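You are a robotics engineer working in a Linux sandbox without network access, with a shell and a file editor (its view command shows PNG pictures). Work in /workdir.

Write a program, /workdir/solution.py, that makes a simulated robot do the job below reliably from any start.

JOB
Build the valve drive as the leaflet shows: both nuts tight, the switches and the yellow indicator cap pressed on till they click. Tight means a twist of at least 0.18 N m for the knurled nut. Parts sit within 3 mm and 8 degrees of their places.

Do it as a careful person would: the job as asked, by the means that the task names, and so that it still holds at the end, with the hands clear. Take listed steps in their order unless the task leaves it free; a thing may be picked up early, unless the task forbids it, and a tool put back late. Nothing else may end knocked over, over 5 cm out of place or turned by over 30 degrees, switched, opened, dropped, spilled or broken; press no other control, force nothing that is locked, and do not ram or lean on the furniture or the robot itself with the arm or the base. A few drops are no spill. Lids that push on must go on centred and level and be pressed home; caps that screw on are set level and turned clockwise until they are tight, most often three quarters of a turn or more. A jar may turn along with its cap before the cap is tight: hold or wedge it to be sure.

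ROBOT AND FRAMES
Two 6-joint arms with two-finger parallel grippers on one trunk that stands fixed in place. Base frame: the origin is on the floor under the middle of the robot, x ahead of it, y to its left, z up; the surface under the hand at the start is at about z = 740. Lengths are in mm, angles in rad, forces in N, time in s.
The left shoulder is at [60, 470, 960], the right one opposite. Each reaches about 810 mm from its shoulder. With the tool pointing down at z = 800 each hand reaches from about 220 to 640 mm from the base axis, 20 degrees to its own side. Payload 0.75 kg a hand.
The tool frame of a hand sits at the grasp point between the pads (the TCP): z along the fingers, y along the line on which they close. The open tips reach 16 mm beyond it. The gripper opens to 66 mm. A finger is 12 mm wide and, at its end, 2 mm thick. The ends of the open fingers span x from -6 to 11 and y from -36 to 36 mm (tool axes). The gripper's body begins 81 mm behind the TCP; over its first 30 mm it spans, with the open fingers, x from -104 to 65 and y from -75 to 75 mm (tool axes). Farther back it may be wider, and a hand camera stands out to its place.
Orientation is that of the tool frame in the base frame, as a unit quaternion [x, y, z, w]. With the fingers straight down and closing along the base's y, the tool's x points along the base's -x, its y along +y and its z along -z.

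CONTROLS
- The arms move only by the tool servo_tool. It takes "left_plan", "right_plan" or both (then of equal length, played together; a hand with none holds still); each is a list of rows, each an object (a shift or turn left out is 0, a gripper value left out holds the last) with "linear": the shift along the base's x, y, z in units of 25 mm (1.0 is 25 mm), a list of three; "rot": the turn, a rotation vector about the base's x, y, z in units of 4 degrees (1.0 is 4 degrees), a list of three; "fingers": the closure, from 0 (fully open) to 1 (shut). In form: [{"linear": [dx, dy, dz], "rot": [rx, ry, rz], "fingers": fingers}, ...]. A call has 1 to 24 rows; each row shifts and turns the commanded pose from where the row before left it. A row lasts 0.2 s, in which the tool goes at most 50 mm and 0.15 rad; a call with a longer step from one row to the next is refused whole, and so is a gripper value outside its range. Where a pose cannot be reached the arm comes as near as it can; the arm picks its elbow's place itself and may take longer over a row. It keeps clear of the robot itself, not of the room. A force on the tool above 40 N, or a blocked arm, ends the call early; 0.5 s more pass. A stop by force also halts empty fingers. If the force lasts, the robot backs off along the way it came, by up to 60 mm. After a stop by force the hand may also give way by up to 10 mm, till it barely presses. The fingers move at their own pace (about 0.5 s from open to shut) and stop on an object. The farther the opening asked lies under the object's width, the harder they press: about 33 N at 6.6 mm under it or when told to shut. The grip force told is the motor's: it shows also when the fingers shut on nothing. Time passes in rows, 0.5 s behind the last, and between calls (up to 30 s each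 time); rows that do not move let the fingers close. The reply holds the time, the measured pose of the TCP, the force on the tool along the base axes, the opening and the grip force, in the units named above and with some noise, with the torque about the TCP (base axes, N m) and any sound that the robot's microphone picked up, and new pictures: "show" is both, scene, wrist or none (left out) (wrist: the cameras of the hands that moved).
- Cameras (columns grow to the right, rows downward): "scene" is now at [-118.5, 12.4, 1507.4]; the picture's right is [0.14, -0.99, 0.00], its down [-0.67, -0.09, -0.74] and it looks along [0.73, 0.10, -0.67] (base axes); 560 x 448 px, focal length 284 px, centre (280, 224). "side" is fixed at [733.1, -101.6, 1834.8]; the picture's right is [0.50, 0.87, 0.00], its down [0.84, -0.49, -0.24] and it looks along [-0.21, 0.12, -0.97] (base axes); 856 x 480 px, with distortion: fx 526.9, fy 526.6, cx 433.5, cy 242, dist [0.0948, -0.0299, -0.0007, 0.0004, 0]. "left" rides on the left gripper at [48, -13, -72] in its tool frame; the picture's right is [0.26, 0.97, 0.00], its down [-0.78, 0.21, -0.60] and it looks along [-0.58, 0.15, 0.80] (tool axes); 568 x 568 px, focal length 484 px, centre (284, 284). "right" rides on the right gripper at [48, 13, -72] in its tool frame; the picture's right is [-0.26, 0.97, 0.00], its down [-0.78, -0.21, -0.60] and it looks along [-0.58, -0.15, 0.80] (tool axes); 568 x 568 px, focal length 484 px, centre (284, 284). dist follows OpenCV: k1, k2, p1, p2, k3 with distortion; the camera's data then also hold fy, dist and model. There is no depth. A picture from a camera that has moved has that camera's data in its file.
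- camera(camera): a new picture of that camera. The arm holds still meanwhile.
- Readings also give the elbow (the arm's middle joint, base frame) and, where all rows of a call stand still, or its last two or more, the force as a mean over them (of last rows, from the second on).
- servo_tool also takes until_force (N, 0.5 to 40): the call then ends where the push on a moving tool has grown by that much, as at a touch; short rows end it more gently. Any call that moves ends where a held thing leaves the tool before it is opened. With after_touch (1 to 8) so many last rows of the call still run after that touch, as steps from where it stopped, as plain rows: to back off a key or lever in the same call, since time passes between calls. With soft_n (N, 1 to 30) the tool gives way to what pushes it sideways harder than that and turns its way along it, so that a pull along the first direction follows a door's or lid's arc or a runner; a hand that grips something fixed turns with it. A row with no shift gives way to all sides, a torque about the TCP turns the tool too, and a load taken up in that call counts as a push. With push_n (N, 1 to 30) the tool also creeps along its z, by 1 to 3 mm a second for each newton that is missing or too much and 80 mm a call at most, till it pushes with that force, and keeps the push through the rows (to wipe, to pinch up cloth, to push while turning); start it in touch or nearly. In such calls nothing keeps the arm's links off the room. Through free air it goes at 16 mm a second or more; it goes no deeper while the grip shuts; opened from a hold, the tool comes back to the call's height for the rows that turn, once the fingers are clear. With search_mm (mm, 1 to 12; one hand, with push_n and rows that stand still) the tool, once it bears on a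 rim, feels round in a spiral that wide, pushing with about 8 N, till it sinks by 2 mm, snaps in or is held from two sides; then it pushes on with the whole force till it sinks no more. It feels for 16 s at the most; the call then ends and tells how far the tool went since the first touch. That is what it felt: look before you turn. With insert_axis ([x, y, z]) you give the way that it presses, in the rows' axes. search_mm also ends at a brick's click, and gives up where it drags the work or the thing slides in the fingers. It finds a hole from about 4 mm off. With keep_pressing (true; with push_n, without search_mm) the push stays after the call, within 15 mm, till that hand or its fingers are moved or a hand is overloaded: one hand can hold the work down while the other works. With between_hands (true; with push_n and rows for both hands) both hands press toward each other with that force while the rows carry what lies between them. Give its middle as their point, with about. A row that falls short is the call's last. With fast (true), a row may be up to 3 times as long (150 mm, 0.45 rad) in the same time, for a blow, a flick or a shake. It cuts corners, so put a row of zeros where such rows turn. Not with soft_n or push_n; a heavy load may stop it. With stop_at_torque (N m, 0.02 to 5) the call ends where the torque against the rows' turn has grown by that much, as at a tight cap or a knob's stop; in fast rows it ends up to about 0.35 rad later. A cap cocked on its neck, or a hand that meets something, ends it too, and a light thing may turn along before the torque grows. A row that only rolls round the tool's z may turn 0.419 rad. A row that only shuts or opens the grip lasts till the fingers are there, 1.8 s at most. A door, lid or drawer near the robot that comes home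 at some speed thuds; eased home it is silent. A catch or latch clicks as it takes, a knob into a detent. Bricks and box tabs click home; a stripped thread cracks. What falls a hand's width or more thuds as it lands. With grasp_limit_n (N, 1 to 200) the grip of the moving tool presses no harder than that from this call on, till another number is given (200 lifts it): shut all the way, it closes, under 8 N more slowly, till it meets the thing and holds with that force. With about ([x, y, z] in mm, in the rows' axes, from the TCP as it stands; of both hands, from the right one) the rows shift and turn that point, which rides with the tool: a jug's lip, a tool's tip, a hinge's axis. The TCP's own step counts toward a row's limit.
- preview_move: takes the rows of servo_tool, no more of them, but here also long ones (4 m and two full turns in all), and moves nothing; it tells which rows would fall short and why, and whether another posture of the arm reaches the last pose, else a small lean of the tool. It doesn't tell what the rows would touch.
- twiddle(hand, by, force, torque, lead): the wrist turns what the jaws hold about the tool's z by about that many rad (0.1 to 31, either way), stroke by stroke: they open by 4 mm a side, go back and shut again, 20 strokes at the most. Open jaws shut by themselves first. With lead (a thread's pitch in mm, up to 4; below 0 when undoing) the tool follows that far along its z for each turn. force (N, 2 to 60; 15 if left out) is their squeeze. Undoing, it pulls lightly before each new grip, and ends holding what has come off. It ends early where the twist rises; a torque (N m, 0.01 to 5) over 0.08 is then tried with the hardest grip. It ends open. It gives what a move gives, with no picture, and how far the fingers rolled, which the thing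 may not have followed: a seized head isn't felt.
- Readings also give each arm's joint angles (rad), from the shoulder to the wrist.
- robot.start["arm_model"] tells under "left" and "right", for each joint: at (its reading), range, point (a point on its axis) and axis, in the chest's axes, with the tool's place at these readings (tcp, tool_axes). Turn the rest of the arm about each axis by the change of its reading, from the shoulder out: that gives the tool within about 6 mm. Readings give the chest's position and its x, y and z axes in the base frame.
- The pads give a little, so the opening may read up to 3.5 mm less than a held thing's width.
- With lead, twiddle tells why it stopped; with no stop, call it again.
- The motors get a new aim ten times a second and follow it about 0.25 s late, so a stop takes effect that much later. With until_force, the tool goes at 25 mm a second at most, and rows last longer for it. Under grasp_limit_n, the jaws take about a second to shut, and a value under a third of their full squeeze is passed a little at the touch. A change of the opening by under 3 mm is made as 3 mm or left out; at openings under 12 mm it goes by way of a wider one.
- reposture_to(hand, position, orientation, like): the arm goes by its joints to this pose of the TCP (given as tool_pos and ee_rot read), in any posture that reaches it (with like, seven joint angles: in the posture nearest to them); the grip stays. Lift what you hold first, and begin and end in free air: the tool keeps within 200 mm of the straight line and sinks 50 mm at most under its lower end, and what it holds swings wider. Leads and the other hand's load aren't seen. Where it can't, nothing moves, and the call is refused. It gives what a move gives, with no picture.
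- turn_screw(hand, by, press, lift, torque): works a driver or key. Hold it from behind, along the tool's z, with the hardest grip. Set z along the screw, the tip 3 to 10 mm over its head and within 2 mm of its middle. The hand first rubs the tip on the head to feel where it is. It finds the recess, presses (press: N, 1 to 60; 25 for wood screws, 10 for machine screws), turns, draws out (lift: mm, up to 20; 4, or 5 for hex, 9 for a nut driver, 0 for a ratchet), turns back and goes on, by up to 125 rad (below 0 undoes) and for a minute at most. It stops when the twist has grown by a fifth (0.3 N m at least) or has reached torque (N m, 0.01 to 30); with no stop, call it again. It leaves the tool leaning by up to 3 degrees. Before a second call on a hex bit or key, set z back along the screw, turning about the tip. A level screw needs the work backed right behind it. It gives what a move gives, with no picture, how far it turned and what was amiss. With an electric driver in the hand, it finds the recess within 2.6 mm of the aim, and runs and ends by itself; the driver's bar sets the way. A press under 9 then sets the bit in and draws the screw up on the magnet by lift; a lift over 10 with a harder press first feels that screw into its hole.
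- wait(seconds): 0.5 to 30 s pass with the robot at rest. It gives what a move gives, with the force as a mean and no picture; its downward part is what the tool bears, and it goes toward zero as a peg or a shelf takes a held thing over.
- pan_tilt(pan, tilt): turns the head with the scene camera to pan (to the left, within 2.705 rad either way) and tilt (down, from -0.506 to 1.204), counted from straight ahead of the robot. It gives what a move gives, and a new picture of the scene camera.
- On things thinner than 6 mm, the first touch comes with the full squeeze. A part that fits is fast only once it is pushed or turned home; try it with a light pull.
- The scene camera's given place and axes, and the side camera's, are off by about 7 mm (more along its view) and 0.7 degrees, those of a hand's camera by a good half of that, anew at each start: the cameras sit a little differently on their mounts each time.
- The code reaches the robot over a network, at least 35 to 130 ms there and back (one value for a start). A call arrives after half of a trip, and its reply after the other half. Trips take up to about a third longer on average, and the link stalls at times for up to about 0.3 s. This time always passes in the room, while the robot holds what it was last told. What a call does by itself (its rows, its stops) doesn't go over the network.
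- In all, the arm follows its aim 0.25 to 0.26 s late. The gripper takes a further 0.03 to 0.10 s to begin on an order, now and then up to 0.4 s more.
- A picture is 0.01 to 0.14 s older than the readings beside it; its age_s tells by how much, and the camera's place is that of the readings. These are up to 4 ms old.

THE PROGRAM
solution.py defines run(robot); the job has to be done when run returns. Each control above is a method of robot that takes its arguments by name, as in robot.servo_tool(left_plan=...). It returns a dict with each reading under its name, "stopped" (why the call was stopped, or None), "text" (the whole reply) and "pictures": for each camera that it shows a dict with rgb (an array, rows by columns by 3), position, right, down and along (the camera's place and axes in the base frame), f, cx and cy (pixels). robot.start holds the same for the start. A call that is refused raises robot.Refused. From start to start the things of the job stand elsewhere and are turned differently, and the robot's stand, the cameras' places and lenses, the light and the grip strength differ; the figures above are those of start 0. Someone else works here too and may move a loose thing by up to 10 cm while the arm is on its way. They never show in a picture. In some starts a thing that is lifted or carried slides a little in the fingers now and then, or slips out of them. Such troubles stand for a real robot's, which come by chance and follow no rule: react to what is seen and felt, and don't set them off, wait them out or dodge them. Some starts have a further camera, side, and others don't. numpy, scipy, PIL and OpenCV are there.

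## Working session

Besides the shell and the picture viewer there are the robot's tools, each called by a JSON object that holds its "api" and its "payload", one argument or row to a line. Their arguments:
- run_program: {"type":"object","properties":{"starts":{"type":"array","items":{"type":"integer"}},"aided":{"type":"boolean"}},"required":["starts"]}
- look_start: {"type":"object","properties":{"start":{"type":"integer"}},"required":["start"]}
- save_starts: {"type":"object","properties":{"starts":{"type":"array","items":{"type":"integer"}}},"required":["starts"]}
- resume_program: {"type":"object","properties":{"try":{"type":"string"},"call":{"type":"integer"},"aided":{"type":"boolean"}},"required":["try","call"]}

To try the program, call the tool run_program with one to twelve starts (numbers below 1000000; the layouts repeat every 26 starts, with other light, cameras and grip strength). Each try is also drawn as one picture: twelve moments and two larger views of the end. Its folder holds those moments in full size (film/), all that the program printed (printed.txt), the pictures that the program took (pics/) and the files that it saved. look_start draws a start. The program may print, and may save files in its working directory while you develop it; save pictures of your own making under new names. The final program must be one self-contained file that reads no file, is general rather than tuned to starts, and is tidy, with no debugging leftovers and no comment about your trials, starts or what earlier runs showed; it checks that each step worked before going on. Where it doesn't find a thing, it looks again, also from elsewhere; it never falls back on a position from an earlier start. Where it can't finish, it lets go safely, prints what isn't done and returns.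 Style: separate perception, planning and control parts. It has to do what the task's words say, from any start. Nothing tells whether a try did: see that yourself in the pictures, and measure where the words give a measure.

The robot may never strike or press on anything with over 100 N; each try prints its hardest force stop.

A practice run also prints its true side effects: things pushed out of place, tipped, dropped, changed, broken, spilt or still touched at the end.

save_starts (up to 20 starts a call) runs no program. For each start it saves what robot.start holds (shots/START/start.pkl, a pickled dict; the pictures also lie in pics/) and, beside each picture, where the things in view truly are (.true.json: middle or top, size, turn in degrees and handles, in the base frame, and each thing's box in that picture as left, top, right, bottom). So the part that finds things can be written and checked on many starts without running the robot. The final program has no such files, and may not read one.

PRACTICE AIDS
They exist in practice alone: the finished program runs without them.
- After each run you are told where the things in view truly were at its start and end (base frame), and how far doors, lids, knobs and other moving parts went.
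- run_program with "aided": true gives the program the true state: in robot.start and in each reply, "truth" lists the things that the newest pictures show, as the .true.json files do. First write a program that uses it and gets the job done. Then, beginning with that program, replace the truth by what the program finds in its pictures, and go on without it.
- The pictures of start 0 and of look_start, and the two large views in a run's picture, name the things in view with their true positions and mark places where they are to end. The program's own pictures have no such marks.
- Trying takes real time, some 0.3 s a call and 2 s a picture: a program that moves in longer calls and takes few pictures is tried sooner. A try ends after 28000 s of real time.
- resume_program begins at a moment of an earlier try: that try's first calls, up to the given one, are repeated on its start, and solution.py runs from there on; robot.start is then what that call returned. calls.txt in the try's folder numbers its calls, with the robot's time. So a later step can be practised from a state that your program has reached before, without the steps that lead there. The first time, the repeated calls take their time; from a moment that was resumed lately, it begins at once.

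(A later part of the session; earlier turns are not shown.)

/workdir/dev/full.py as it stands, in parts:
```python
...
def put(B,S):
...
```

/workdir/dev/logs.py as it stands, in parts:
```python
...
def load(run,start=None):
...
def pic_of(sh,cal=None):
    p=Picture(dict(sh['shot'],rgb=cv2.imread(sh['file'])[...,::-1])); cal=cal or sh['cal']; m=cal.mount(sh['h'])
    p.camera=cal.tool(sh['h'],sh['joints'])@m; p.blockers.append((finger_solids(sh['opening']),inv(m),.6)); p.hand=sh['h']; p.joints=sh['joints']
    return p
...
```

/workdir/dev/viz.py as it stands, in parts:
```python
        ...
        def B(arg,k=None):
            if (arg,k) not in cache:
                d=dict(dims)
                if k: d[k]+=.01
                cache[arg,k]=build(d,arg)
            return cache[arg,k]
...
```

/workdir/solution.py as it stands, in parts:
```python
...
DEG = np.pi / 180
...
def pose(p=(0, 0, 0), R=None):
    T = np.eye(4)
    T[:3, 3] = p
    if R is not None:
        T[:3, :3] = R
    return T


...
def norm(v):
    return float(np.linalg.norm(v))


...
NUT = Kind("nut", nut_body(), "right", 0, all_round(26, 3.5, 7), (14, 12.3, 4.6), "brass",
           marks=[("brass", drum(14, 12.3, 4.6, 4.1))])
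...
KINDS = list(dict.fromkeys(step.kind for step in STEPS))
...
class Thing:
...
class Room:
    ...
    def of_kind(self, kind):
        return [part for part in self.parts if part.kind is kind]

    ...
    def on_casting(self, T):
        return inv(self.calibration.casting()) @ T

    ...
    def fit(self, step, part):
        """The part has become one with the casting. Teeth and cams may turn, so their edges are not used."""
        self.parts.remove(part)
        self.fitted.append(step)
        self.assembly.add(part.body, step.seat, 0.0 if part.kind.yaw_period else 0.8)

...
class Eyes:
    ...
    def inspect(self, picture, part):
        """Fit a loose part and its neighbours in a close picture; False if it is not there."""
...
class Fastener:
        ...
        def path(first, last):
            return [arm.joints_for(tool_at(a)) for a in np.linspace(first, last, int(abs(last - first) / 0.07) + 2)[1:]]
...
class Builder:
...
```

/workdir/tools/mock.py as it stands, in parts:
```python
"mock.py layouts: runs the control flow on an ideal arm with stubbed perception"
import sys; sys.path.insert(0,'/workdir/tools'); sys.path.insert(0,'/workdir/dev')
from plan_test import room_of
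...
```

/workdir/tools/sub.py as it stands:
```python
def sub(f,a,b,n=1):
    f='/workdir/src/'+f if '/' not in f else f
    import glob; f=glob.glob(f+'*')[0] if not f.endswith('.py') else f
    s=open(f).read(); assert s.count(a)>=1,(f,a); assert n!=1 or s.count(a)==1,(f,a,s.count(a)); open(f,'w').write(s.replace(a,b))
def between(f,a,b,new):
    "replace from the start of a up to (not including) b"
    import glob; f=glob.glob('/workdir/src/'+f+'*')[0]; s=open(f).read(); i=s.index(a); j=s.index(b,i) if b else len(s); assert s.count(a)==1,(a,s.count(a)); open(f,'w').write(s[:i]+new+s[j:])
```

```bash
cd /workdir; python3 - <<'E'
import sys; sys.path.insert(0,'tools')
from sub import sub
sub('s65',"MOST_ROLL = 18 * DEG ","MOST_ROLL = 12 * DEG ")
sub('s38','''    def lose(self, part):
''','''    def is_double(self, part):
        """Whether a part that was taken for loose stands where one of its kind has been fitted."""
        place = self.on_casting(pose(part.middle))[:3, 3] - part.kind.height / 2 * Z
        return any(step.kind is part.kind and norm(place - step.seat[:3, 3]) < 11 for step in self.fitted)

    def lose(self, part):
''')
sub('s55','''                    other.quality = fit.agreement if other is part else max(fit.agreement, other.quality)
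''','''                    other.quality = fit.agreement if other is part else max(fit.agreement, other.quality)
                    if room.is_double(other):
                        room.lose(other)
''')
E
cat > /tmp/dbl.py <<'E'
import sys; sys.path.insert(0,'/workdir/dev')
from logs import *
from full import put
class R: pass
D=load(39,222)
for mark,n in ((370,376),(376,380),(380,384),(393,401),(347,351)):
    m=max(k for k in D['marks'] if k<=mark)
    r=R(); r.start=D['calls'][0]['r']; B=Builder(r); put(B,D['marks'][m]); room=B.room
    sh=[s for s in D['shots'] if s['n']==n][0]; room.calibration.__dict__.update(sh['cal'].__dict__)
    by={k.name:k for k in KINDS}; room.parts=[Thing(by[k].body,T,by[k],.7) for k,T in sh['parts']]
    nut=room.of_kind(NUT)[0]; before=nut.middle
    print(n,before,'kept',B.eyes.inspect(pic_of(sh),nut),[p.middle for p in room.of_kind(NUT)])
E
python3 /tmp/dbl.py; python3 tools/build.py; cp solution.py dev/solution_040.py; rm -rf dev/src_040; cp -r src dev/src_040; timeout 400 python3 tools/mock.py 18 4 14 3 2>&1 | tail -8; diff dev/solution_036.py solution.py
```

```text
/workdir/solution.py 3245 lines; unused: [] ; long: 0 
18 The valve drive is built.
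   945s cpu 26 moves 20 [('right', 135, 28, 48), ('left', 20, 60, 60)] [] [] [19]
4 The valve drive is built.
   814s cpu 22 moves 18 [('right', 300, 0, None), ('left', 30, 56, 52)] [] [] [11]
14 The valve drive is built.
   837s cpu 24 moves 22 [('left', 300, 0, None), ('left', 30, 36, 48)] [] [] [19]
3 The valve drive is built.
   805s cpu 24 moves 19 [('left', 300, 16, None), ('right', 94, 36, 48)] [] [] [19]
1137a1138,1142
>     def is_double(self, part):
>         """Whether a part that was taken for loose stands where one of its kind has been fitted."""
>         place = self.on_casting(pose(part.middle))[:3, 3] - part.kind.height / 2 * Z
>         return any(step.kind is part.kind and norm(place - step.seat[:3, 3]) < 11 for step in self.fitted)
> 
2585a2591,2592
>                     if room.is_double(other):
>                         room.lose(other)
2943c2950,2952
< LAST_STROKE = 45 * DEG   # enough to tighten a nut that has been rolled down
---
> LAST_STROKE = 45 * DEG   # from one flat of a nut to the next: enough to tighten one that has been rolled down
> MOST_ROLL = 12 * DEG     # of a leaning hand about its own axis, to make up for a shorter stroke
> WRING = 55 * DEG         # a turn in which the fingers slip over a corner of a tight nut, giving it all they can
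3075c3084,3087
<         """Turn a nut clockwise stroke by stroke, till it is down and stops the wrist time after time."""
---
>         """Turn a nut clockwise stroke by stroke, till it is down and stops the wrist time after time.
> 
>         At a stop the hand swings back and loosens the nut a little, so the last turn is one with no stop.
>         """
3077c3089,3090
<             return self.nut_place(step, height, angle) @ grasp
---
>             roll = rot_z(max(angle - span, 0) / steepness)
>             return self.nut_place(step, height, min(angle, span)) @ grasp @ pose(TIP - roll @ TIP, roll)
3082,3083c3095,3097
<         upright = angle_between(grasp[:3, 2], -Z) < 14 * DEG
<         stops, total, overturned, around = 0, 0.0, 0.0, False
---
>         steepness = -grasp[2, 2]
>         upright, farthest = steepness > np.cos(14 * DEG), span + np.clip(LAST_STROKE - span, 0, MOST_ROLL * steepness)
>         stops, total, overturned, wrung, around, down = 0, 0.0, 0.0, 0.0, False, False
3099,3103c3113,3117
<             angle = span
<             if not arm.follow(path(0, span), 25, free=False, stop_at_torque=TIGHT):
<                 short = heading(arm.tool[:3, 1]) - heading(tool_at(span)[:3, 1])
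<                 angle = span - np.clip((short + 0.2) % (2 * np.pi) - 0.2, 0, span)
<             resisted = "torque" in (arm.stopped or "")
---
>             angle, guard = (min(farthest, WRING), {}) if down else (span, {"stop_at_torque": TIGHT})
>             if not arm.follow(path(0, angle), 25, free=False, **guard):
>                 short = heading(arm.tool[:3, 1]) - heading(tool_at(angle)[:3, 1])
>                 angle -= np.clip((short + 0.2) % (2 * np.pi) - 0.2, 0, angle)
>             resisted, wrung = "torque" in (arm.stopped or ""), wrung + angle * down
3105,3106c3119
<                 # The hand swings back at a stop, so it ends with a plain turn forward.
<                 last = min(angle + 15 * DEG, span + 4 * DEG * upright)
---
>                 last = min(angle + WRING, farthest)
3108c3121
<                 angle = last
---
>                 angle, wrung = last, last - angle
3115c3128,3129
<             nut.fast = (stops >= enough and height < SEATED * (2 + stops - enough)) or overturned > 3.3 * np.pi
---
>             down |= (stops >= enough and height < SEATED * (2 + stops - enough)) or overturned > 3.3 * np.pi
>             nut.fast = down and wrung > 0.8 * WRING
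Traceback (most recent call last):
  File "/tmp/dbl.py", line 12, in <module>
    print(n,before,'kept',B.eyes.inspect(pic_of(sh),nut),[p.middle for p in room.of_kind(NUT)])
                          ~~~~~~~~~~~~~~^^^^^^^^^^^^^^^^
  File "/workdir/src/s55_eyes.py", line 214, in inspect
    fit = refit(view, room, other, self.rng) if other is part or whole > 0.6 else None
          ~~~~~^^^^^^^^^^^^^^^^^^^^^^^^^^^^^
  File "/workdir/src/s42_spotting.py", line 312, in refit
    other = near(T, 2.0, tilt, 6.0 * propped)
  File "/workdir/src/s42_spotting.py", line 301, in near
    return fit_part(picture, kind, expected, carried(spread, -expected[:3, 2] * kind.height / 2), rng,
                    2 + 2 * (kind is WHEEL))
  File "/workdir/src/s42_spotting.py", line 64, in fit_part
    fit = locate(picture, kind.body, expected, covariance, rng, keep, judge)
  File "/workdir/src/s30_tracking.py", line 231, in locate
    fit.agreement = judge(fit) * min(1.0, 30 / (off @ prior @ off + 1e-9))
                    ~~~~~^^^^^
  File "/workdir/src/s42_spotting.py", line 60, in judge
    match = colour_match(picture, kind, fit.pose)
  File "/workdir/src/s42_spotting.py", line 46, in colour_match
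    colours = picture.sample(picture.colour, picture.project(seen)[None])[0] - picture.grey
              ~~~~~~~~~~~~~~~~~~~~~~~~~~~~~~~~~~~~~~~~~~~~~~~~~~~~~~~~~~~~~~~^~~~~~~~~~~~~~
TypeError: unsupported operand type(s) for -: 'float' and 'NoneType'
```

```bash
cd /workdir; sed -n 31,46p src/s55_eyes.py; sed -i 's/    nut=room.of_kind(NUT)\[0\]; before=nut.middle/    nut=room.of_kind(NUT)[0]; before=nut.middle; p=pic_of(sh); B.arms[sh["h"]].picture=lambda p=p:p; p=B.eyes.snap(B.arms[sh["h"]])/; s/B.eyes.inspect(pic_of(sh),nut)/B.eyes.inspect(p,nut)/' /tmp/dbl.py; python3 /tmp/dbl.py
```

```text
    def snap(self, arm):
        picture = arm.picture()
        greys = self.greys[arm.hand]
        if len(greys) < 5:
            greys.append(bench_grey(picture))
        picture.grey = np.median(greys, 0)
        return picture

    def around(self, picture, subject=None):
        """The picture with everything but the subject (by default the casting) known to be in front."""
        back = inv(picture.camera)
        others = [thing for thing in self.room.things()
                  if thing is not subject and (subject or thing.body is not self.room.assembly)]
        return picture.screened(picture.blockers + [(thing.body, back @ thing.pose, -0.4) for thing in others
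                                                    if norm(thing.pose[:3, 3] - picture.camera[:3, 3]) < 450])

376 [469.2  79.6 824. ] kept False []
380 [468.6  94.5 828.2] kept False []
384 [470.6  96.7 825.1] kept False []
401 [ 519.2 -269.   744.7] kept True [array([ 517.7, -260.4,  749. ])]
351 [ 484.7 -357.4  747. ] kept True [array([ 484.9, -356.6,  746.4])]
```

{"api": "run_program", "payload": {
  "starts": [235,237,239,243,244,246,249,277,280,281,283,284]
}}

```text
start 235: the program ran to its end; ended at 969 s after 593 calls; force stops 1, the hardest at 40 N; side effects: none; picture: runs/040_start235/film.png
truly, at the start (base frame, mm): valve drive casting middle [474.0, 53.0, 788.0], turned 180.0 degrees; drive motor middle [399.0, 437.0, 754.0], turned -135.0 degrees; small gear middle [431.0, 228.0, 752.0], turned 175.0 degrees; medium gear middle [576.0, 314.0, 752.0], turned -19.0 degrees; large gear middle [498.0, 300.0, 752.0], turned 35.0 degrees; output wheel middle [554.0, 205.0, 779.0], turned -2.0 degrees; top plate middle [577.0, -250.0, 761.0], turned -90.0 degrees; spacer sleeve middle [523.0, 465.0, 766.0], turned -158.0 degrees; switch cam middle [555.0, -402.0, 744.0], turned -101.0 degrees; spacer sleeve middle [492.0, 409.0, 771.0], turned 42.0 degrees; switch cam middle [395.0, -145.0, 744.0], turned 6.0 degrees; knurled nut middle [445.0, -160.0, 752.0], turned -90.0 degrees; limit switch middle [633.0, -315.0, 746.0], turned -91.0 degrees; knurled nut middle [457.0, -351.0, 752.0], turned 155.0 degrees; limit switch middle [430.0, -260.0, 751.0], turned 73.0 degrees; indicator cap middle [518.0, -229.0, 752.0], turned -16.0 degrees
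truly, at the end (base frame, mm): valve drive casting middle [468.0, 47.0, 788.0], turned -178.0 degrees; drive motor middle [523.0, 49.0, 778.0], turned -76.0 degrees; small gear middle [502.0, 48.0, 793.0], turned 162.0 degrees; medium gear middle [478.0, 48.0, 800.0], turned -47.0 degrees; large gear middle [451.0, 47.0, 807.0], turned 103.0 degrees; output wheel middle [421.0, 46.0, 817.0], turned -169.0 degrees; top plate middle [467.0, 48.0, 822.0], turned -178.0 degrees; spacer sleeve middle [372.0, 45.0, 790.0], turned 39.0 degrees; switch cam middle [421.0, 48.0, 825.0], turned -179.0 degrees; spacer sleeve middle [564.0, 51.0, 790.0], turned -36.0 degrees; switch cam middle [421.0, 48.0, 834.0], turned -178.0 degrees; knurled nut middle [564.0, 50.0, 828.0], turned -180.0 degrees; limit switch middle [454.0, 31.0, 831.0], turned -178.0 degrees; knurled nut middle [372.0, 44.0, 828.0], turned 98.0 degrees; limit switch middle [453.0, 63.0, 831.0], turned -179.0 degrees; indicator cap middle [421.0, 46.0, 850.0], turned 1.0 degrees
The valve drive is built.

start 237: the program ran to its end; ended at 964 s after 605 calls; force stops 0; side effects: none; picture: runs/040_start237/film.png
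truly, at the start (base frame, mm): valve drive casting middle [502.0, 79.0, 788.0], turned -64.0 degrees; drive motor middle [353.0, 511.0, 754.0], turned 96.0 degrees; small gear middle [473.0, 338.0, 752.0], turned 13.0 degrees; medium gear middle [478.0, 441.0, 752.0], turned 136.0 degrees; large gear middle [393.0, 312.0, 752.0], turned 96.0 degrees; output wheel middle [536.0, 351.0, 779.0], turned 149.0 degrees; top plate middle [527.0, -200.0, 761.0], turned -90.0 degrees; spacer sleeve middle [584.0, 449.0, 766.0], turned -98.0 degrees; switch cam middle [380.0, -335.0, 744.0], turned -46.0 degrees; spacer sleeve middle [418.0, 368.0, 771.0], turned -92.0 degrees; switch cam middle [453.0, -200.0, 749.0], turned -90.0 degrees; knurled nut middle [446.0, -241.0, 752.0], turned 89.0 degrees; limit switch middle [380.0, -236.0, 751.0], turned -155.0 degrees; knurled nut middle [423.0, -153.0, 752.0], turned 75.0 degrees; limit switch middle [438.0, -350.0, 746.0], turned -72.0 degrees; indicator cap middle [552.0, -355.0, 747.0], turned 172.0 degrees
truly, at the end (base frame, mm): valve drive casting middle [500.0, 78.0, 788.0], turned -63.0 degrees; drive motor middle [475.0, 127.0, 778.0], turned 53.0 degrees; small gear middle [484.0, 109.0, 793.0], turned -29.0 degrees; medium gear middle [495.0, 87.0, 800.0], turned 91.0 degrees; large gear middle [507.0, 63.0, 807.0], turned -1.0 degrees; output wheel middle [521.0, 36.0, 817.0], turned 89.0 degrees; top plate middle [499.0, 78.0, 822.0], turned -63.0 degrees; spacer sleeve middle [543.0, -7.0, 790.0], turned 150.0 degrees; switch cam middle [519.0, 35.0, 825.0], turned -63.0 degrees; spacer sleeve middle [457.0, 164.0, 790.0], turned -167.0 degrees; switch cam middle [519.0, 35.0, 834.0], turned -64.0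 degrees; knurled nut middle [543.0, -7.0, 828.0], turned 20.0 degrees; limit switch middle [491.0, 59.0, 831.0], turned 117.0 degrees; knurled nut middle [456.0, 164.0, 828.0], turned -13.0 degrees; limit switch middle [519.0, 73.0, 831.0], turned 117.0 degrees; indicator cap middle [521.0, 36.0, 850.0], turned 119.0 degrees
The valve drive is built.

start 239: the program ran to its end; ended at 1110 s after 676 calls; force stops 0; side effects: none; picture: runs/040_start239/film.png
truly, at the start (base frame, mm): valve drive casting middle [519.0, 62.0, 788.0], turned -7.0 degrees; drive motor middle [449.0, 564.0, 754.0], turned 171.0 degrees; small gear middle [578.0, 503.0, 752.0], turned 26.0 degrees; medium gear middle [505.0, 548.0, 747.0], turned 6.0 degrees; large gear middle [539.0, 359.0, 752.0], turned 165.0 degrees; output wheel middle [633.0, 368.0, 774.0], turned -120.0 degrees; top plate middle [612.0, -197.0, 759.0], turned 72.0 degrees; spacer sleeve middle [523.0, 442.0, 771.0], turned 42.0 degrees; switch cam middle [535.0, -102.0, 749.0], turned 116.0 degrees; spacer sleeve middle [502.0, 503.0, 771.0], turned 82.0 degrees; switch cam middle [470.0, -303.0, 744.0], turned 125.0 degrees; knurled nut middle [518.0, -51.0, 752.0], turned -26.0 degrees; limit switch middle [397.0, -284.0, 746.0], turned -92.0 degrees; knurled nut middle [465.0, -111.0, 752.0], turned -94.0 degrees; limit switch middle [395.0, -211.0, 746.0], turned -104.0 degrees; indicator cap middle [473.0, -156.0, 752.0], turned -72.0 degrees
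truly, at the end (base frame, mm): valve drive casting middle [517.0, 64.0, 788.0], turned -8.0 degrees; drive motor middle [463.0, 72.0, 778.0], turned 163.0 degrees; small gear middle [484.0, 69.0, 793.0], turned -22.0 degrees; medium gear middle [507.0, 66.0, 800.0], turned -114.0 degrees; large gear middle [534.0, 62.0, 807.0], turned 85.0 degrees; output wheel middle [564.0, 58.0, 817.0], turned -158.0 degrees; top plate middle [517.0, 65.0, 822.0], turned -8.0 degrees; spacer sleeve middle [422.0, 77.0, 790.0], turned 35.0 degrees; switch cam middle [563.0, 56.0, 825.0], turned -10.0 degrees; spacer sleeve middle [612.0, 50.0, 790.0], turned -32.0 degrees; switch cam middle [564.0, 56.0, 834.0], turned -9.0 degrees; knurled nut middle [422.0, 77.0, 828.0], turned -94.0 degrees; limit switch middle [533.0, 79.0, 831.0], turned 171.0 degrees; knurled nut middle [612.0, 51.0, 828.0], turned -86.0 degrees; limit switch middle [528.0, 47.0, 831.0], turned 172.0 degrees; indicator cap middle [564.0, 58.0, 850.0], turned -8.0 degrees
The valve drive is built.

start 243: the program ran to its end; ended at 1082 s after 667 calls; force stops 0; side effects: none; picture: runs/040_start243/film.png
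truly, at the start (base frame, mm): valve drive casting middle [509.0, 164.0, 788.0], turned -96.0 degrees; drive motor middle [479.0, 405.0, 759.0], turned 154.0 degrees; small gear middle [474.0, 605.0, 747.0], turned -60.0 degrees; medium gear middle [419.0, 374.0, 752.0], turned -28.0 degrees; large gear middle [477.0, 466.0, 752.0], turned 14.0 degrees; output wheel middle [540.0, 400.0, 779.0], turned -10.0 degrees; top plate middle [570.0, -103.0, 757.0], turned 8.0 degrees; spacer sleeve middle [425.0, 600.0, 766.0], turned 54.0 degrees; switch cam middle [342.0, -18.0, 744.0], turned 175.0 degrees; spacer sleeve middle [349.0, 463.0, 766.0], turned 110.0 degrees; switch cam middle [392.0, -38.0, 749.0], turned -75.0 degrees; knurled nut middle [350.0, -98.0, 749.0], turned -160.0 degrees; limit switch middle [495.0, -44.0, 751.0], turned 96.0 degrees; knurled nut middle [466.0, -177.0, 752.0], turned -66.0 degrees; limit switch middle [537.0, -246.0, 746.0], turned 30.0 degrees; indicator cap middle [381.0, -195.0, 752.0], turned -58.0 degrees
truly, at the end (base frame, mm): valve drive casting middle [500.0, 167.0, 788.0], turned -93.0 degrees; drive motor middle [504.0, 222.0, 778.0], turned 62.0 degrees; small gear middle [502.0, 201.0, 793.0], turned -163.0 degrees; medium gear middle [501.0, 177.0, 800.0], turned -81.0 degrees; large gear middle [499.0, 150.0, 807.0], turned -89.0 degrees; output wheel middle [498.0, 120.0, 817.0], turned 16.0 degrees; top plate middle [500.0, 168.0, 822.0], turned -93.0 degrees; spacer sleeve middle [495.0, 72.0, 790.0], turned -65.0 degrees; switch cam middle [496.0, 120.0, 825.0], turned -92.0 degrees; spacer sleeve middle [505.0, 263.0, 790.0], turned 16.0 degrees; switch cam middle [496.0, 120.0, 834.0], turned -94.0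 degrees; knurled nut middle [505.0, 263.0, 828.0], turned 92.0 degrees; limit switch middle [483.0, 155.0, 831.0], turned 87.0 degrees; knurled nut middle [495.0, 71.0, 828.0], turned -143.0 degrees; limit switch middle [515.0, 153.0, 831.0], turned 86.0 degrees; indicator cap middle [498.0, 120.0, 850.0], turned -93.0 degrees
The valve drive is built.

start 244: the program ran to its end; ended at 932 s after 558 calls; force stops 1, the hardest at 40 N; side effects: none; picture: runs/040_start244/film.png
truly, at the start (base frame, mm): valve drive casting middle [481.0, 37.0, 788.0], turned -105.0 degrees; drive motor middle [606.0, 453.0, 754.0], turned -12.0 degrees; small gear middle [431.0, 234.0, 752.0], turned -61.0 degrees; medium gear middle [522.0, 392.0, 752.0], turned 77.0 degrees; large gear middle [572.0, 274.0, 752.0], turned 37.0 degrees; output wheel middle [460.0, 390.0, 779.0], turned 176.0 degrees; top plate middle [584.0, -245.0, 761.0], turned -91.0 degrees; spacer sleeve middle [511.0, 440.0, 766.0], turned -14.0 degrees; switch cam middle [454.0, -217.0, 749.0], turned -133.0 degrees; spacer sleeve middle [396.0, 369.0, 766.0], turned -98.0 degrees; switch cam middle [537.0, -211.0, 749.0], turned -126.0 degrees; knurled nut middle [469.0, -383.0, 747.0], turned -102.0 degrees; limit switch middle [446.0, -168.0, 751.0], turned -135.0 degrees; knurled nut middle [412.0, -377.0, 747.0], turned 137.0 degrees; limit switch middle [451.0, -330.0, 754.0], turned -91.0 degrees; indicator cap middle [481.0, -266.0, 752.0], turned 29.0 degrees
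truly, at the end (base frame, mm): valve drive casting middle [493.0, 35.0, 788.0], turned -99.0 degrees; drive motor middle [502.0, 89.0, 778.0], turned 24.0 degrees; small gear middle [498.0, 68.0, 793.0], turned -119.0 degrees; medium gear middle [494.0, 44.0, 800.0], turned -12.0 degrees; large gear middle [490.0, 18.0, 807.0], turned 24.0 degrees; output wheel middle [485.0, -12.0, 817.0], turned 112.0 degrees; top plate middle [492.0, 34.0, 822.0], turned -99.0 degrees; spacer sleeve middle [477.0, -60.0, 790.0], turned 151.0 degrees; switch cam middle [483.0, -12.0, 825.0], turned -102.0 degrees; spacer sleeve middle [508.0, 129.0, 790.0], turned 162.0 degrees; switch cam middle [483.0, -12.0, 834.0], turned -96.0 degrees; knurled nut middle [508.0, 129.0, 828.0], turned 140.0 degrees; limit switch middle [474.0, 23.0, 831.0], turned 81.0 degrees; knurled nut middle [477.0, -60.0, 828.0], turned 136.0 degrees; limit switch middle [505.0, 18.0, 831.0], turned 81.0 degrees; indicator cap middle [485.0, -12.0, 850.0], turned 82.0 degrees
The valve drive is built.

start 246: the program ran to its end; ended at 1129 s after 675 calls; force stops 0; side effects: none; picture: runs/040_start246/film.png
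truly, at the start (base frame, mm): valve drive casting middle [485.0, 148.0, 788.0], turned -36.0 degrees; drive motor middle [494.0, 495.0, 759.0], turned -62.0 degrees; small gear middle [402.0, 563.0, 747.0], turned 63.0 degrees; medium gear middle [529.0, 563.0, 747.0], turned -32.0 degrees; large gear middle [526.0, 383.0, 752.0], turned -70.0 degrees; output wheel middle [429.0, 466.0, 779.0], turned 107.0 degrees; top plate middle [617.0, -129.0, 758.0], turned 75.0 degrees; spacer sleeve middle [631.0, 489.0, 766.0], turned -180.0 degrees; switch cam middle [442.0, -94.0, 749.0], turned 167.0 degrees; spacer sleeve middle [471.0, 373.0, 771.0], turned 126.0 degrees; switch cam middle [511.0, -300.0, 744.0], turned 104.0 degrees; knurled nut middle [423.0, -46.0, 753.0], turned 69.0 degrees; limit switch middle [419.0, -296.0, 746.0], turned 137.0 degrees; knurled nut middle [499.0, -145.0, 752.0], turned -2.0 degrees; limit switch middle [396.0, -116.0, 746.0], turned -104.0 degrees; indicator cap middle [451.0, -194.0, 752.0], turned -129.0 degrees
truly, at the end (base frame, mm): valve drive casting middle [485.0, 148.0, 788.0], turned -36.0 degrees; drive motor middle [441.0, 181.0, 778.0], turned -98.0 degrees; small gear middle [457.0, 168.0, 793.0], turned 1.0 degrees; medium gear middle [477.0, 154.0, 800.0], turned -48.0 degrees; large gear middle [499.0, 138.0, 807.0], turned 148.0 degrees; output wheel middle [523.0, 121.0, 817.0], turned 71.0 degrees; top plate middle [485.0, 148.0, 822.0], turned -36.0 degrees; spacer sleeve middle [563.0, 92.0, 790.0], turned 144.0 degrees; switch cam middle [522.0, 119.0, 825.0], turned -36.0 degrees; spacer sleeve middle [407.0, 204.0, 790.0], turned 90.0 degrees; switch cam middle [522.0, 119.0, 834.0], turned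 -36.0 degrees; knurled nut middle [407.0, 204.0, 828.0], turned 15.0 degrees; limit switch middle [506.0, 153.0, 831.0], turned -36.0 degrees; knurled nut middle [563.0, 92.0, 828.0], turned 45.0 degrees; limit switch middle [487.0, 127.0, 831.0], turned -36.0 degrees; indicator cap middle [523.0, 121.0, 850.0], turned -35.0 degrees
The valve drive is built.

start 249: the program ran to its end; ended at 965 s after 619 calls; force stops 0; side effects: none; picture: runs/040_start249/film.png
truly, at the start (base frame, mm): valve drive casting middle [535.0, -27.0, 788.0], turned -145.0 degrees; drive motor middle [535.0, 331.0, 759.0], turned 36.0 degrees; small gear middle [659.0, 406.0, 747.0], turned 78.0 degrees; medium gear middle [499.0, 185.0, 752.0], turned -90.0 degrees; large gear middle [639.0, 249.0, 752.0], turned -170.0 degrees; output wheel middle [658.0, 182.0, 779.0], turned -92.0 degrees; top plate middle [652.0, -274.0, 761.0], turned -103.0 degrees; spacer sleeve middle [553.0, 155.0, 771.0], turned 8.0 degrees; switch cam middle [574.0, -194.0, 749.0], turned 169.0 degrees; spacer sleeve middle [504.0, 411.0, 766.0], turned -46.0 degrees; switch cam middle [531.0, -203.0, 749.0], turned 175.0 degrees; knurled nut middle [454.0, -452.0, 747.0], turned 64.0 degrees; limit switch middle [501.0, -295.0, 751.0], turned 81.0 degrees; knurled nut middle [541.0, -301.0, 752.0], turned -149.0 degrees; limit switch middle [503.0, -453.0, 746.0], turned 149.0 degrees; indicator cap middle [573.0, -455.0, 747.0], turned 125.0 degrees
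truly, at the end (base frame, mm): valve drive casting middle [534.0, -26.0, 788.0], turned -145.0 degrees; drive motor middle [580.0, 4.0, 778.0], turned -107.0 degrees; small gear middle [562.0, -7.0, 793.0], turned 122.0 degrees; medium gear middle [542.0, -21.0, 800.0], turned -169.0 degrees; large gear middle [520.0, -36.0, 807.0], turned 146.0 degrees; output wheel middle [495.0, -53.0, 817.0], turned -105.0 degrees; top plate middle [534.0, -26.0, 822.0], turned -146.0 degrees; spacer sleeve middle [614.0, 28.0, 790.0], turned -57.0 degrees; switch cam middle [494.0, -51.0, 825.0], turned -145.0 degrees; spacer sleeve middle [455.0, -81.0, 790.0], turned -158.0 degrees; switch cam middle [494.0, -51.0, 834.0], turned -144.0 degrees; knurled nut middle [455.0, -81.0, 828.0], turned 56.0 degrees; limit switch middle [514.0, -21.0, 831.0], turned 34.0 degrees; knurled nut middle [613.0, 28.0, 828.0], turned 136.0 degrees; limit switch middle [532.0, -48.0, 831.0], turned 35.0 degrees; indicator cap middle [495.0, -53.0, 850.0], turned -146.0 degrees
The valve drive is built.

start 277: the program ran to its end; ended at 908 s after 574 calls; force stops 0; side effects: none; picture: runs/040_start277/film.png
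truly, at the start (base frame, mm): valve drive casting middle [497.0, 11.0, 788.0], turned -13.0 degrees; drive motor middle [590.0, 461.0, 754.0], turned -116.0 degrees; small gear middle [548.0, 381.0, 752.0], turned 5.0 degrees; medium gear middle [445.0, 223.0, 752.0], turned -94.0 degrees; large gear middle [513.0, 274.0, 752.0], turned -94.0 degrees; output wheel middle [639.0, 343.0, 774.0], turned 4.0 degrees; top plate middle [577.0, -250.0, 761.0], turned -90.0 degrees; spacer sleeve middle [558.0, 271.0, 771.0], turned -70.0 degrees; switch cam middle [467.0, -400.0, 744.0], turned 113.0 degrees; spacer sleeve middle [495.0, 352.0, 771.0], turned 120.0 degrees; switch cam middle [506.0, -316.0, 749.0], turned 179.0 degrees; knurled nut middle [397.0, -226.0, 747.0], turned -67.0 degrees; limit switch middle [442.0, -148.0, 751.0], turned 172.0 degrees; knurled nut middle [424.0, -335.0, 753.0], turned -139.0 degrees; limit switch middle [506.0, -403.0, 746.0], turned -107.0 degrees; indicator cap middle [634.0, -291.0, 747.0], turned -154.0 degrees
truly, at the end (base frame, mm): valve drive casting middle [494.0, 3.0, 788.0], turned -17.0 degrees; drive motor middle [441.0, 19.0, 778.0], turned -134.0 degrees; small gear middle [461.0, 13.0, 793.0], turned -30.0 degrees; medium gear middle [484.0, 6.0, 800.0], turned -126.0 degrees; large gear middle [510.0, -2.0, 807.0], turned -155.0 degrees; output wheel middle [538.0, -12.0, 817.0], turned -64.0 degrees; top plate middle [493.0, 2.0, 822.0], turned -18.0 degrees; spacer sleeve middle [402.0, 31.0, 790.0], turned 178.0 degrees; switch cam middle [538.0, -14.0, 825.0], turned -17.0 degrees; spacer sleeve middle [586.0, -26.0, 790.0], turned 39.0 degrees; switch cam middle [538.0, -13.0, 834.0], turned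 -17.0 degrees; knurled nut middle [402.0, 31.0, 828.0], turned -35.0 degrees; limit switch middle [502.0, -17.0, 831.0], turned 162.0 degrees; knurled nut middle [585.0, -26.0, 828.0], turned 149.0 degrees; limit switch middle [511.0, 13.0, 831.0], turned 162.0 degrees; indicator cap middle [538.0, -12.0, 850.0], turned 163.0 degrees
The valve drive is built.

start 280: the program ran to its end; ended at 910 s after 579 calls; force stops 0; side effects: none; picture: runs/040_start280/film.png
truly, at the start (base frame, mm): valve drive casting middle [462.0, -20.0, 788.0], turned 169.0 degrees; drive motor middle [506.0, 333.0, 759.0], turned -179.0 degrees; small gear middle [567.0, 231.0, 752.0], turned 88.0 degrees; medium gear middle [435.0, 239.0, 752.0], turned 12.0 degrees; large gear middle [542.0, 386.0, 752.0], turned -105.0 degrees; output wheel middle [638.0, 313.0, 774.0], turned 105.0 degrees; top plate middle [577.0, -250.0, 761.0], turned -90.0 degrees; spacer sleeve middle [431.0, 306.0, 771.0], turned -89.0 degrees; switch cam middle [634.0, -136.0, 744.0], turned 143.0 degrees; spacer sleeve middle [595.0, 380.0, 771.0], turned 155.0 degrees; switch cam middle [498.0, -182.0, 749.0], turned -21.0 degrees; knurled nut middle [487.0, -327.0, 752.0], turned -28.0 degrees; limit switch middle [445.0, -277.0, 754.0], turned -90.0 degrees; knurled nut middle [440.0, -403.0, 747.0], turned -29.0 degrees; limit switch middle [518.0, -249.0, 751.0], turned 44.0 degrees; indicator cap middle [551.0, -395.0, 747.0], turned -76.0 degrees
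truly, at the end (base frame, mm): valve drive casting middle [462.0, -20.0, 788.0], turned 169.0 degrees; drive motor middle [516.0, -30.0, 778.0], turned 111.0 degrees; small gear middle [495.0, -27.0, 793.0], turned 16.0 degrees; medium gear middle [472.0, -22.0, 800.0], turned 65.0 degrees; large gear middle [445.0, -17.0, 807.0], turned -173.0 degrees; output wheel middle [416.0, -12.0, 817.0], turned 70.0 degrees; top plate middle [461.0, -20.0, 822.0], turned 169.0 degrees; spacer sleeve middle [556.0, -39.0, 790.0], turned -177.0 degrees; switch cam middle [416.0, -10.0, 825.0], turned 171.0 degrees; spacer sleeve middle [368.0, -3.0, 790.0], turned 115.0 degrees; switch cam middle [416.0, -10.0, 834.0], turned 170.0 degrees; knurled nut middle [556.0, -38.0, 828.0], turned -81.0 degrees; limit switch middle [445.0, -33.0, 831.0], turned -10.0 degrees; knurled nut middle [368.0, -3.0, 828.0], turned -102.0 degrees; limit switch middle [451.0, -2.0, 831.0], turned 169.0 degrees; indicator cap middle [416.0, -12.0, 850.0], turned -11.0 degrees
The valve drive is built.

start 281: the program ran to its end; ended at 1198 s after 719 calls; force stops 0; side effects: none; picture: runs/040_start281/film.png
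truly, at the start (base frame, mm): valve drive casting middle [496.0, 176.0, 788.0], turned 170.0 degrees; drive motor middle [485.0, 470.0, 759.0], turned -62.0 degrees; small gear middle [449.0, 420.0, 752.0], turned -90.0 degrees; medium gear middle [577.0, 416.0, 752.0], turned -160.0 degrees; large gear middle [513.0, 390.0, 752.0], turned -90.0 degrees; output wheel middle [463.0, 314.0, 779.0], turned -55.0 degrees; top plate middle [616.0, -252.0, 757.0], turned -126.0 degrees; spacer sleeve middle [398.0, 451.0, 766.0], turned 132.0 degrees; switch cam middle [397.0, -156.0, 744.0], turned 17.0 degrees; spacer sleeve middle [547.0, 476.0, 771.0], turned -10.0 degrees; switch cam middle [539.0, -191.0, 749.0], turned -52.0 degrees; knurled nut middle [544.0, -52.0, 752.0], turned -174.0 degrees; limit switch middle [414.0, -304.0, 746.0], turned -82.0 degrees; knurled nut middle [445.0, -118.0, 752.0], turned -90.0 degrees; limit switch middle [431.0, -212.0, 751.0], turned -104.0 degrees; indicator cap middle [490.0, -302.0, 747.0], turned -38.0 degrees
truly, at the end (base frame, mm): valve drive casting middle [494.0, 180.0, 788.0], turned 169.0 degrees; drive motor middle [548.0, 169.0, 778.0], turned -98.0 degrees; small gear middle [527.0, 173.0, 793.0], turned -76.0 degrees; medium gear middle [504.0, 178.0, 800.0], turned 150.0 degrees; large gear middle [478.0, 183.0, 807.0], turned -46.0 degrees; output wheel middle [448.0, 189.0, 817.0], turned 177.0 degrees; top plate middle [494.0, 180.0, 822.0], turned 169.0 degrees; spacer sleeve middle [399.0, 198.0, 790.0], turned 81.0 degrees; switch cam middle [448.0, 191.0, 825.0], turned 170.0 degrees; spacer sleeve middle [588.0, 161.0, 790.0], turned -47.0 degrees; switch cam middle [448.0, 191.0, 834.0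], turned 170.0 degrees; knurled nut middle [588.0, 161.0, 828.0], turned 123.0 degrees; limit switch middle [477.0, 167.0, 831.0], turned -11.0 degrees; knurled nut middle [400.0, 198.0, 828.0], turned -15.0 degrees; limit switch middle [483.0, 199.0, 831.0], turned -11.0 degrees; indicator cap middle [448.0, 189.0, 850.0], turned -11.0 degrees
The valve drive is built.

start 283: the program ran to its end; ended at 1329 s after 820 calls; force stops 0; side effects: none; picture: runs/040_start283/film.png
truly, at the start (base frame, mm): valve drive casting middle [441.0, 109.0, 788.0], turned -13.0 degrees; drive motor middle [422.0, 495.0, 754.0], turned -108.0 degrees; small gear middle [407.0, 346.0, 752.0], turned -86.0 degrees; medium gear middle [514.0, 388.0, 752.0], turned 163.0 degrees; large gear middle [512.0, 316.0, 752.0], turned -169.0 degrees; output wheel middle [550.0, 511.0, 774.0], turned 25.0 degrees; top plate middle [527.0, -200.0, 761.0], turned -90.0 degrees; spacer sleeve middle [485.0, 445.0, 771.0], turned -78.0 degrees; switch cam middle [347.0, -170.0, 744.0], turned -169.0 degrees; spacer sleeve middle [447.0, 422.0, 771.0], turned 50.0 degrees; switch cam middle [417.0, -238.0, 749.0], turned -81.0 degrees; knurled nut middle [427.0, -286.0, 752.0], turned 164.0 degrees; limit switch middle [478.0, -98.0, 751.0], turned -18.0 degrees; knurled nut middle [391.0, -136.0, 752.0], turned 22.0 degrees; limit switch middle [528.0, -349.0, 746.0], turned -169.0 degrees; indicator cap middle [583.0, -175.0, 747.0], turned 0.0 degrees
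truly, at the end (base frame, mm): valve drive casting middle [441.0, 107.0, 788.0], turned -14.0 degrees; drive motor middle [387.0, 120.0, 778.0], turned -123.0 degrees; small gear middle [408.0, 115.0, 793.0], turned -136.0 degrees; medium gear middle [431.0, 109.0, 800.0], turned 113.0 degrees; large gear middle [457.0, 102.0, 807.0], turned 49.0 degrees; output wheel middle [486.0, 95.0, 817.0], turned 67.0 degrees; top plate middle [440.0, 106.0, 822.0], turned -14.0 degrees; spacer sleeve middle [533.0, 83.0, 790.0], turned -137.0 degrees; switch cam middle [485.0, 93.0, 825.0], turned -13.0 degrees; spacer sleeve middle [347.0, 131.0, 790.0], turned 35.0 degrees; switch cam middle [486.0, 93.0, 834.0], turned -14.0 degrees; knurled nut middle [534.0, 83.0, 828.0], turned 103.0 degrees; limit switch middle [449.0, 87.0, 831.0], turned 166.0 degrees; knurled nut middle [348.0, 130.0, 828.0], turned -30.0 degrees; limit switch middle [457.0, 118.0, 831.0], turned 166.0 degrees; indicator cap middle [486.0, 95.0, 850.0], turned 166.0 degrees
The valve drive is built.

start 284: the program ran to its end; ended at 1076 s after 678 calls; force stops 1, the hardest at 40 N; side effects: none; picture: runs/040_start284/film.png
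truly, at the start (base frame, mm): valve drive casting middle [477.0, -163.0, 788.0], turned -170.0 degrees; drive motor middle [587.0, 115.0, 754.0], turned -66.0 degrees; small gear middle [534.0, 171.0, 752.0], turned -165.0 degrees; medium gear middle [380.0, 153.0, 752.0], turned -133.0 degrees; large gear middle [422.0, 303.0, 747.0], turned -16.0 degrees; output wheel middle [465.0, 88.0, 779.0], turned 64.0 degrees; top plate middle [551.0, -491.0, 760.0], turned -114.0 degrees; spacer sleeve middle [348.0, 203.0, 766.0], turned -29.0 degrees; switch cam middle [453.0, -330.0, 749.0], turned -90.0 degrees; spacer sleeve middle [480.0, 294.0, 766.0], turned 21.0 degrees; switch cam middle [407.0, -401.0, 749.0], turned 58.0 degrees; knurled nut middle [502.0, -293.0, 753.0], turned -111.0 degrees; limit switch middle [581.0, -303.0, 746.0], turned -99.0 degrees; knurled nut middle [374.0, -554.0, 747.0], turned -144.0 degrees; limit switch middle [414.0, -308.0, 751.0], turned -60.0 degrees; indicator cap middle [455.0, -470.0, 752.0], turned -90.0 degrees
truly, at the end (base frame, mm): valve drive casting middle [475.0, -165.0, 788.0], turned -171.0 degrees; drive motor middle [529.0, -157.0, 778.0], turned -92.0 degrees; small gear middle [508.0, -160.0, 793.0], turned 174.0 degrees; medium gear middle [485.0, -164.0, 800.0], turned -79.0 degrees; large gear middle [458.0, -168.0, 807.0], turned 94.0 degrees; output wheel middle [428.0, -172.0, 817.0], turned -31.0 degrees; top plate middle [475.0, -165.0, 822.0], turned -171.0 degrees; spacer sleeve middle [570.0, -150.0, 790.0], turned -50.0 degrees; switch cam middle [428.0, -170.0, 825.0], turned -172.0 degrees; spacer sleeve middle [380.0, -180.0, 790.0], turned -115.0 degrees; switch cam middle [428.0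, -170.0, 834.0], turned -172.0 degrees; knurled nut middle [570.0, -151.0, 828.0], turned -109.0 degrees; limit switch middle [464.0, -182.0, 831.0], turned -171.0 degrees; knurled nut middle [380.0, -180.0, 828.0], turned 143.0 degrees; limit switch middle [459.0, -151.0, 831.0], turned 9.0 degrees; indicator cap middle [428.0, -172.0, 850.0], turned 8.0 degrees
The valve drive is built.
```

```bash
cd /workdir; cmp solution.py dev/solution_040.py && echo same
```

```text
same
```

```bash
cd /workdir; cmp solution.py dev/solution_040.py && echo same; python -m py_compile solution.py && echo compiles; wc -l solution.py; grep -nE "open\(|np\.load|pickle|imread|imwrite|truth|\.save" solution.py | head; ls runs | tail -15; ls runs/040_start235 2>/dev/null; for d in runs/040_start*; do echo "== $d"; tail -n 4 $d/printed.txt; done
```

```text
same
compiles
3245 solution.py
039_start251
039_start252
039_start278
040_start235
040_start237
040_start239
040_start243
040_start244
040_start246
040_start249
040_start277
040_start280
040_start281
040_start283
040_start284
calls.txt
film
film.png
pics
printed.txt
solution.py
== runs/040_start235
The valve drive is built.
== runs/040_start237
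The valve drive is built.
== runs/040_start239
The valve drive is built.
== runs/040_start243
The valve drive is built.
== runs/040_start244
The valve drive is built.
== runs/040_start246
The valve drive is built.
== runs/040_start249
The valve drive is built.
== runs/040_start277
The valve drive is built.
== runs/040_start280
The valve drive is built.
== runs/040_start281
The valve drive is built.
== runs/040_start283
The valve drive is built.
== runs/040_start284
The valve drive is built.
```

View /workdir/runs/040_start284/film.png

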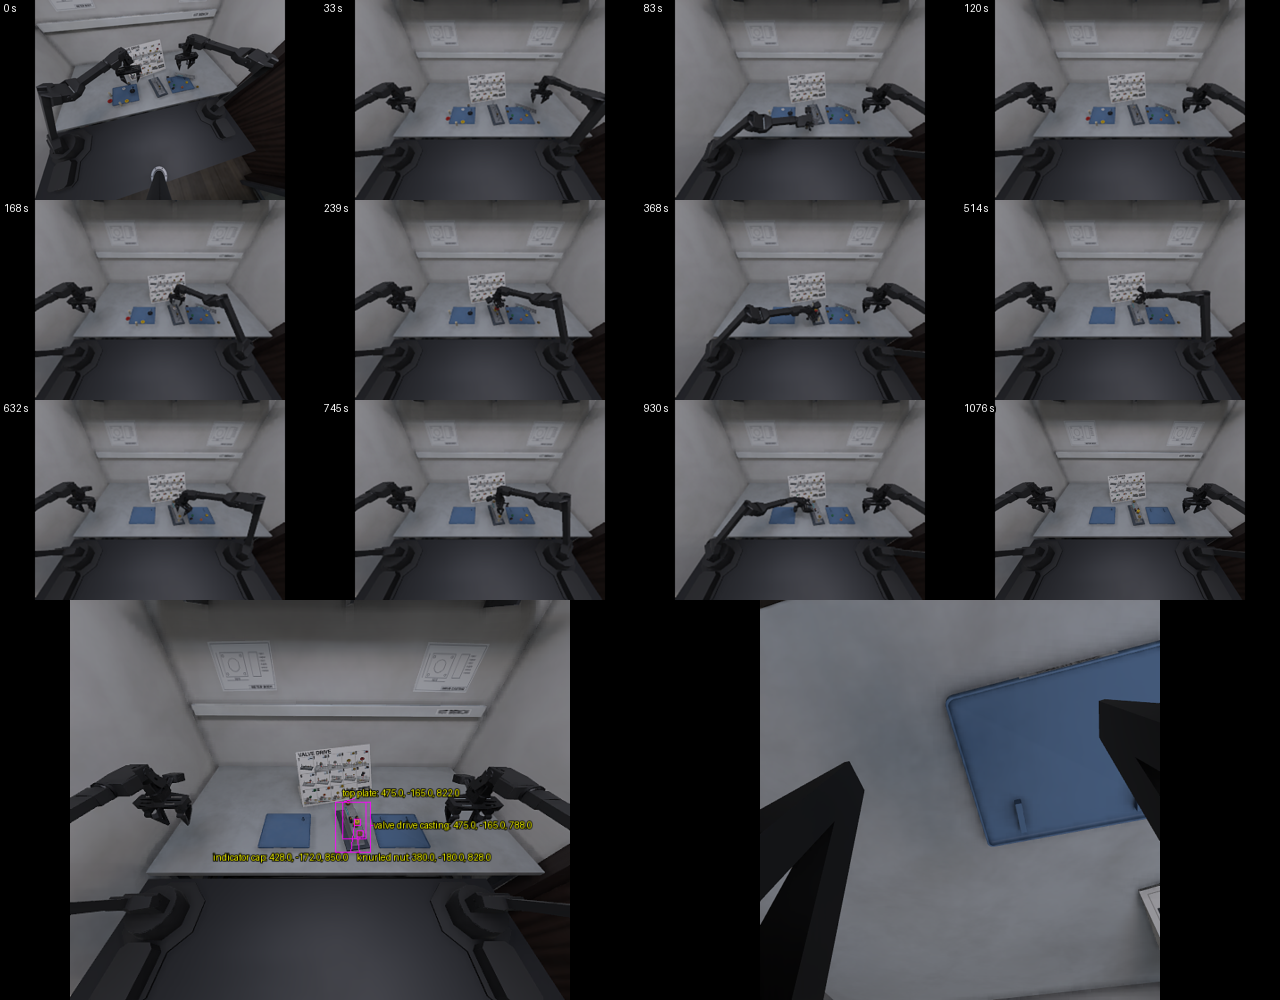

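```bash
cd /workdir; for d in runs/040_start*; do cmp -s $d/solution.py solution.py && echo "$d same program, $(wc -l < $d/calls.txt) calls"; done; head -5 runs/040_start284/calls.txt; tail -3 runs/040_start284/calls.txt
```

```text
runs/040_start235 same program, 593 calls
runs/040_start237 same program, 605 calls
runs/040_start239 same program, 676 calls
runs/040_start243 same program, 667 calls
runs/040_start244 same program, 558 calls
runs/040_start246 same program, 675 calls
runs/040_start249 same program, 619 calls
runs/040_start277 same program, 574 calls
runs/040_start280 same program, 579 calls
runs/040_start281 same program, 719 calls
runs/040_start283 same program, 820 calls
runs/040_start284 same program, 678 calls
1 0.8 s reposture_to
2 4.2 s servo_tool
3 4.9 s reposture_to
4 6.9 s servo_tool
5 8.1 s pan_tilt
676 1072.2 s servo_tool
677 1072.2 s camera
678 1075.6 s servo_tool
```

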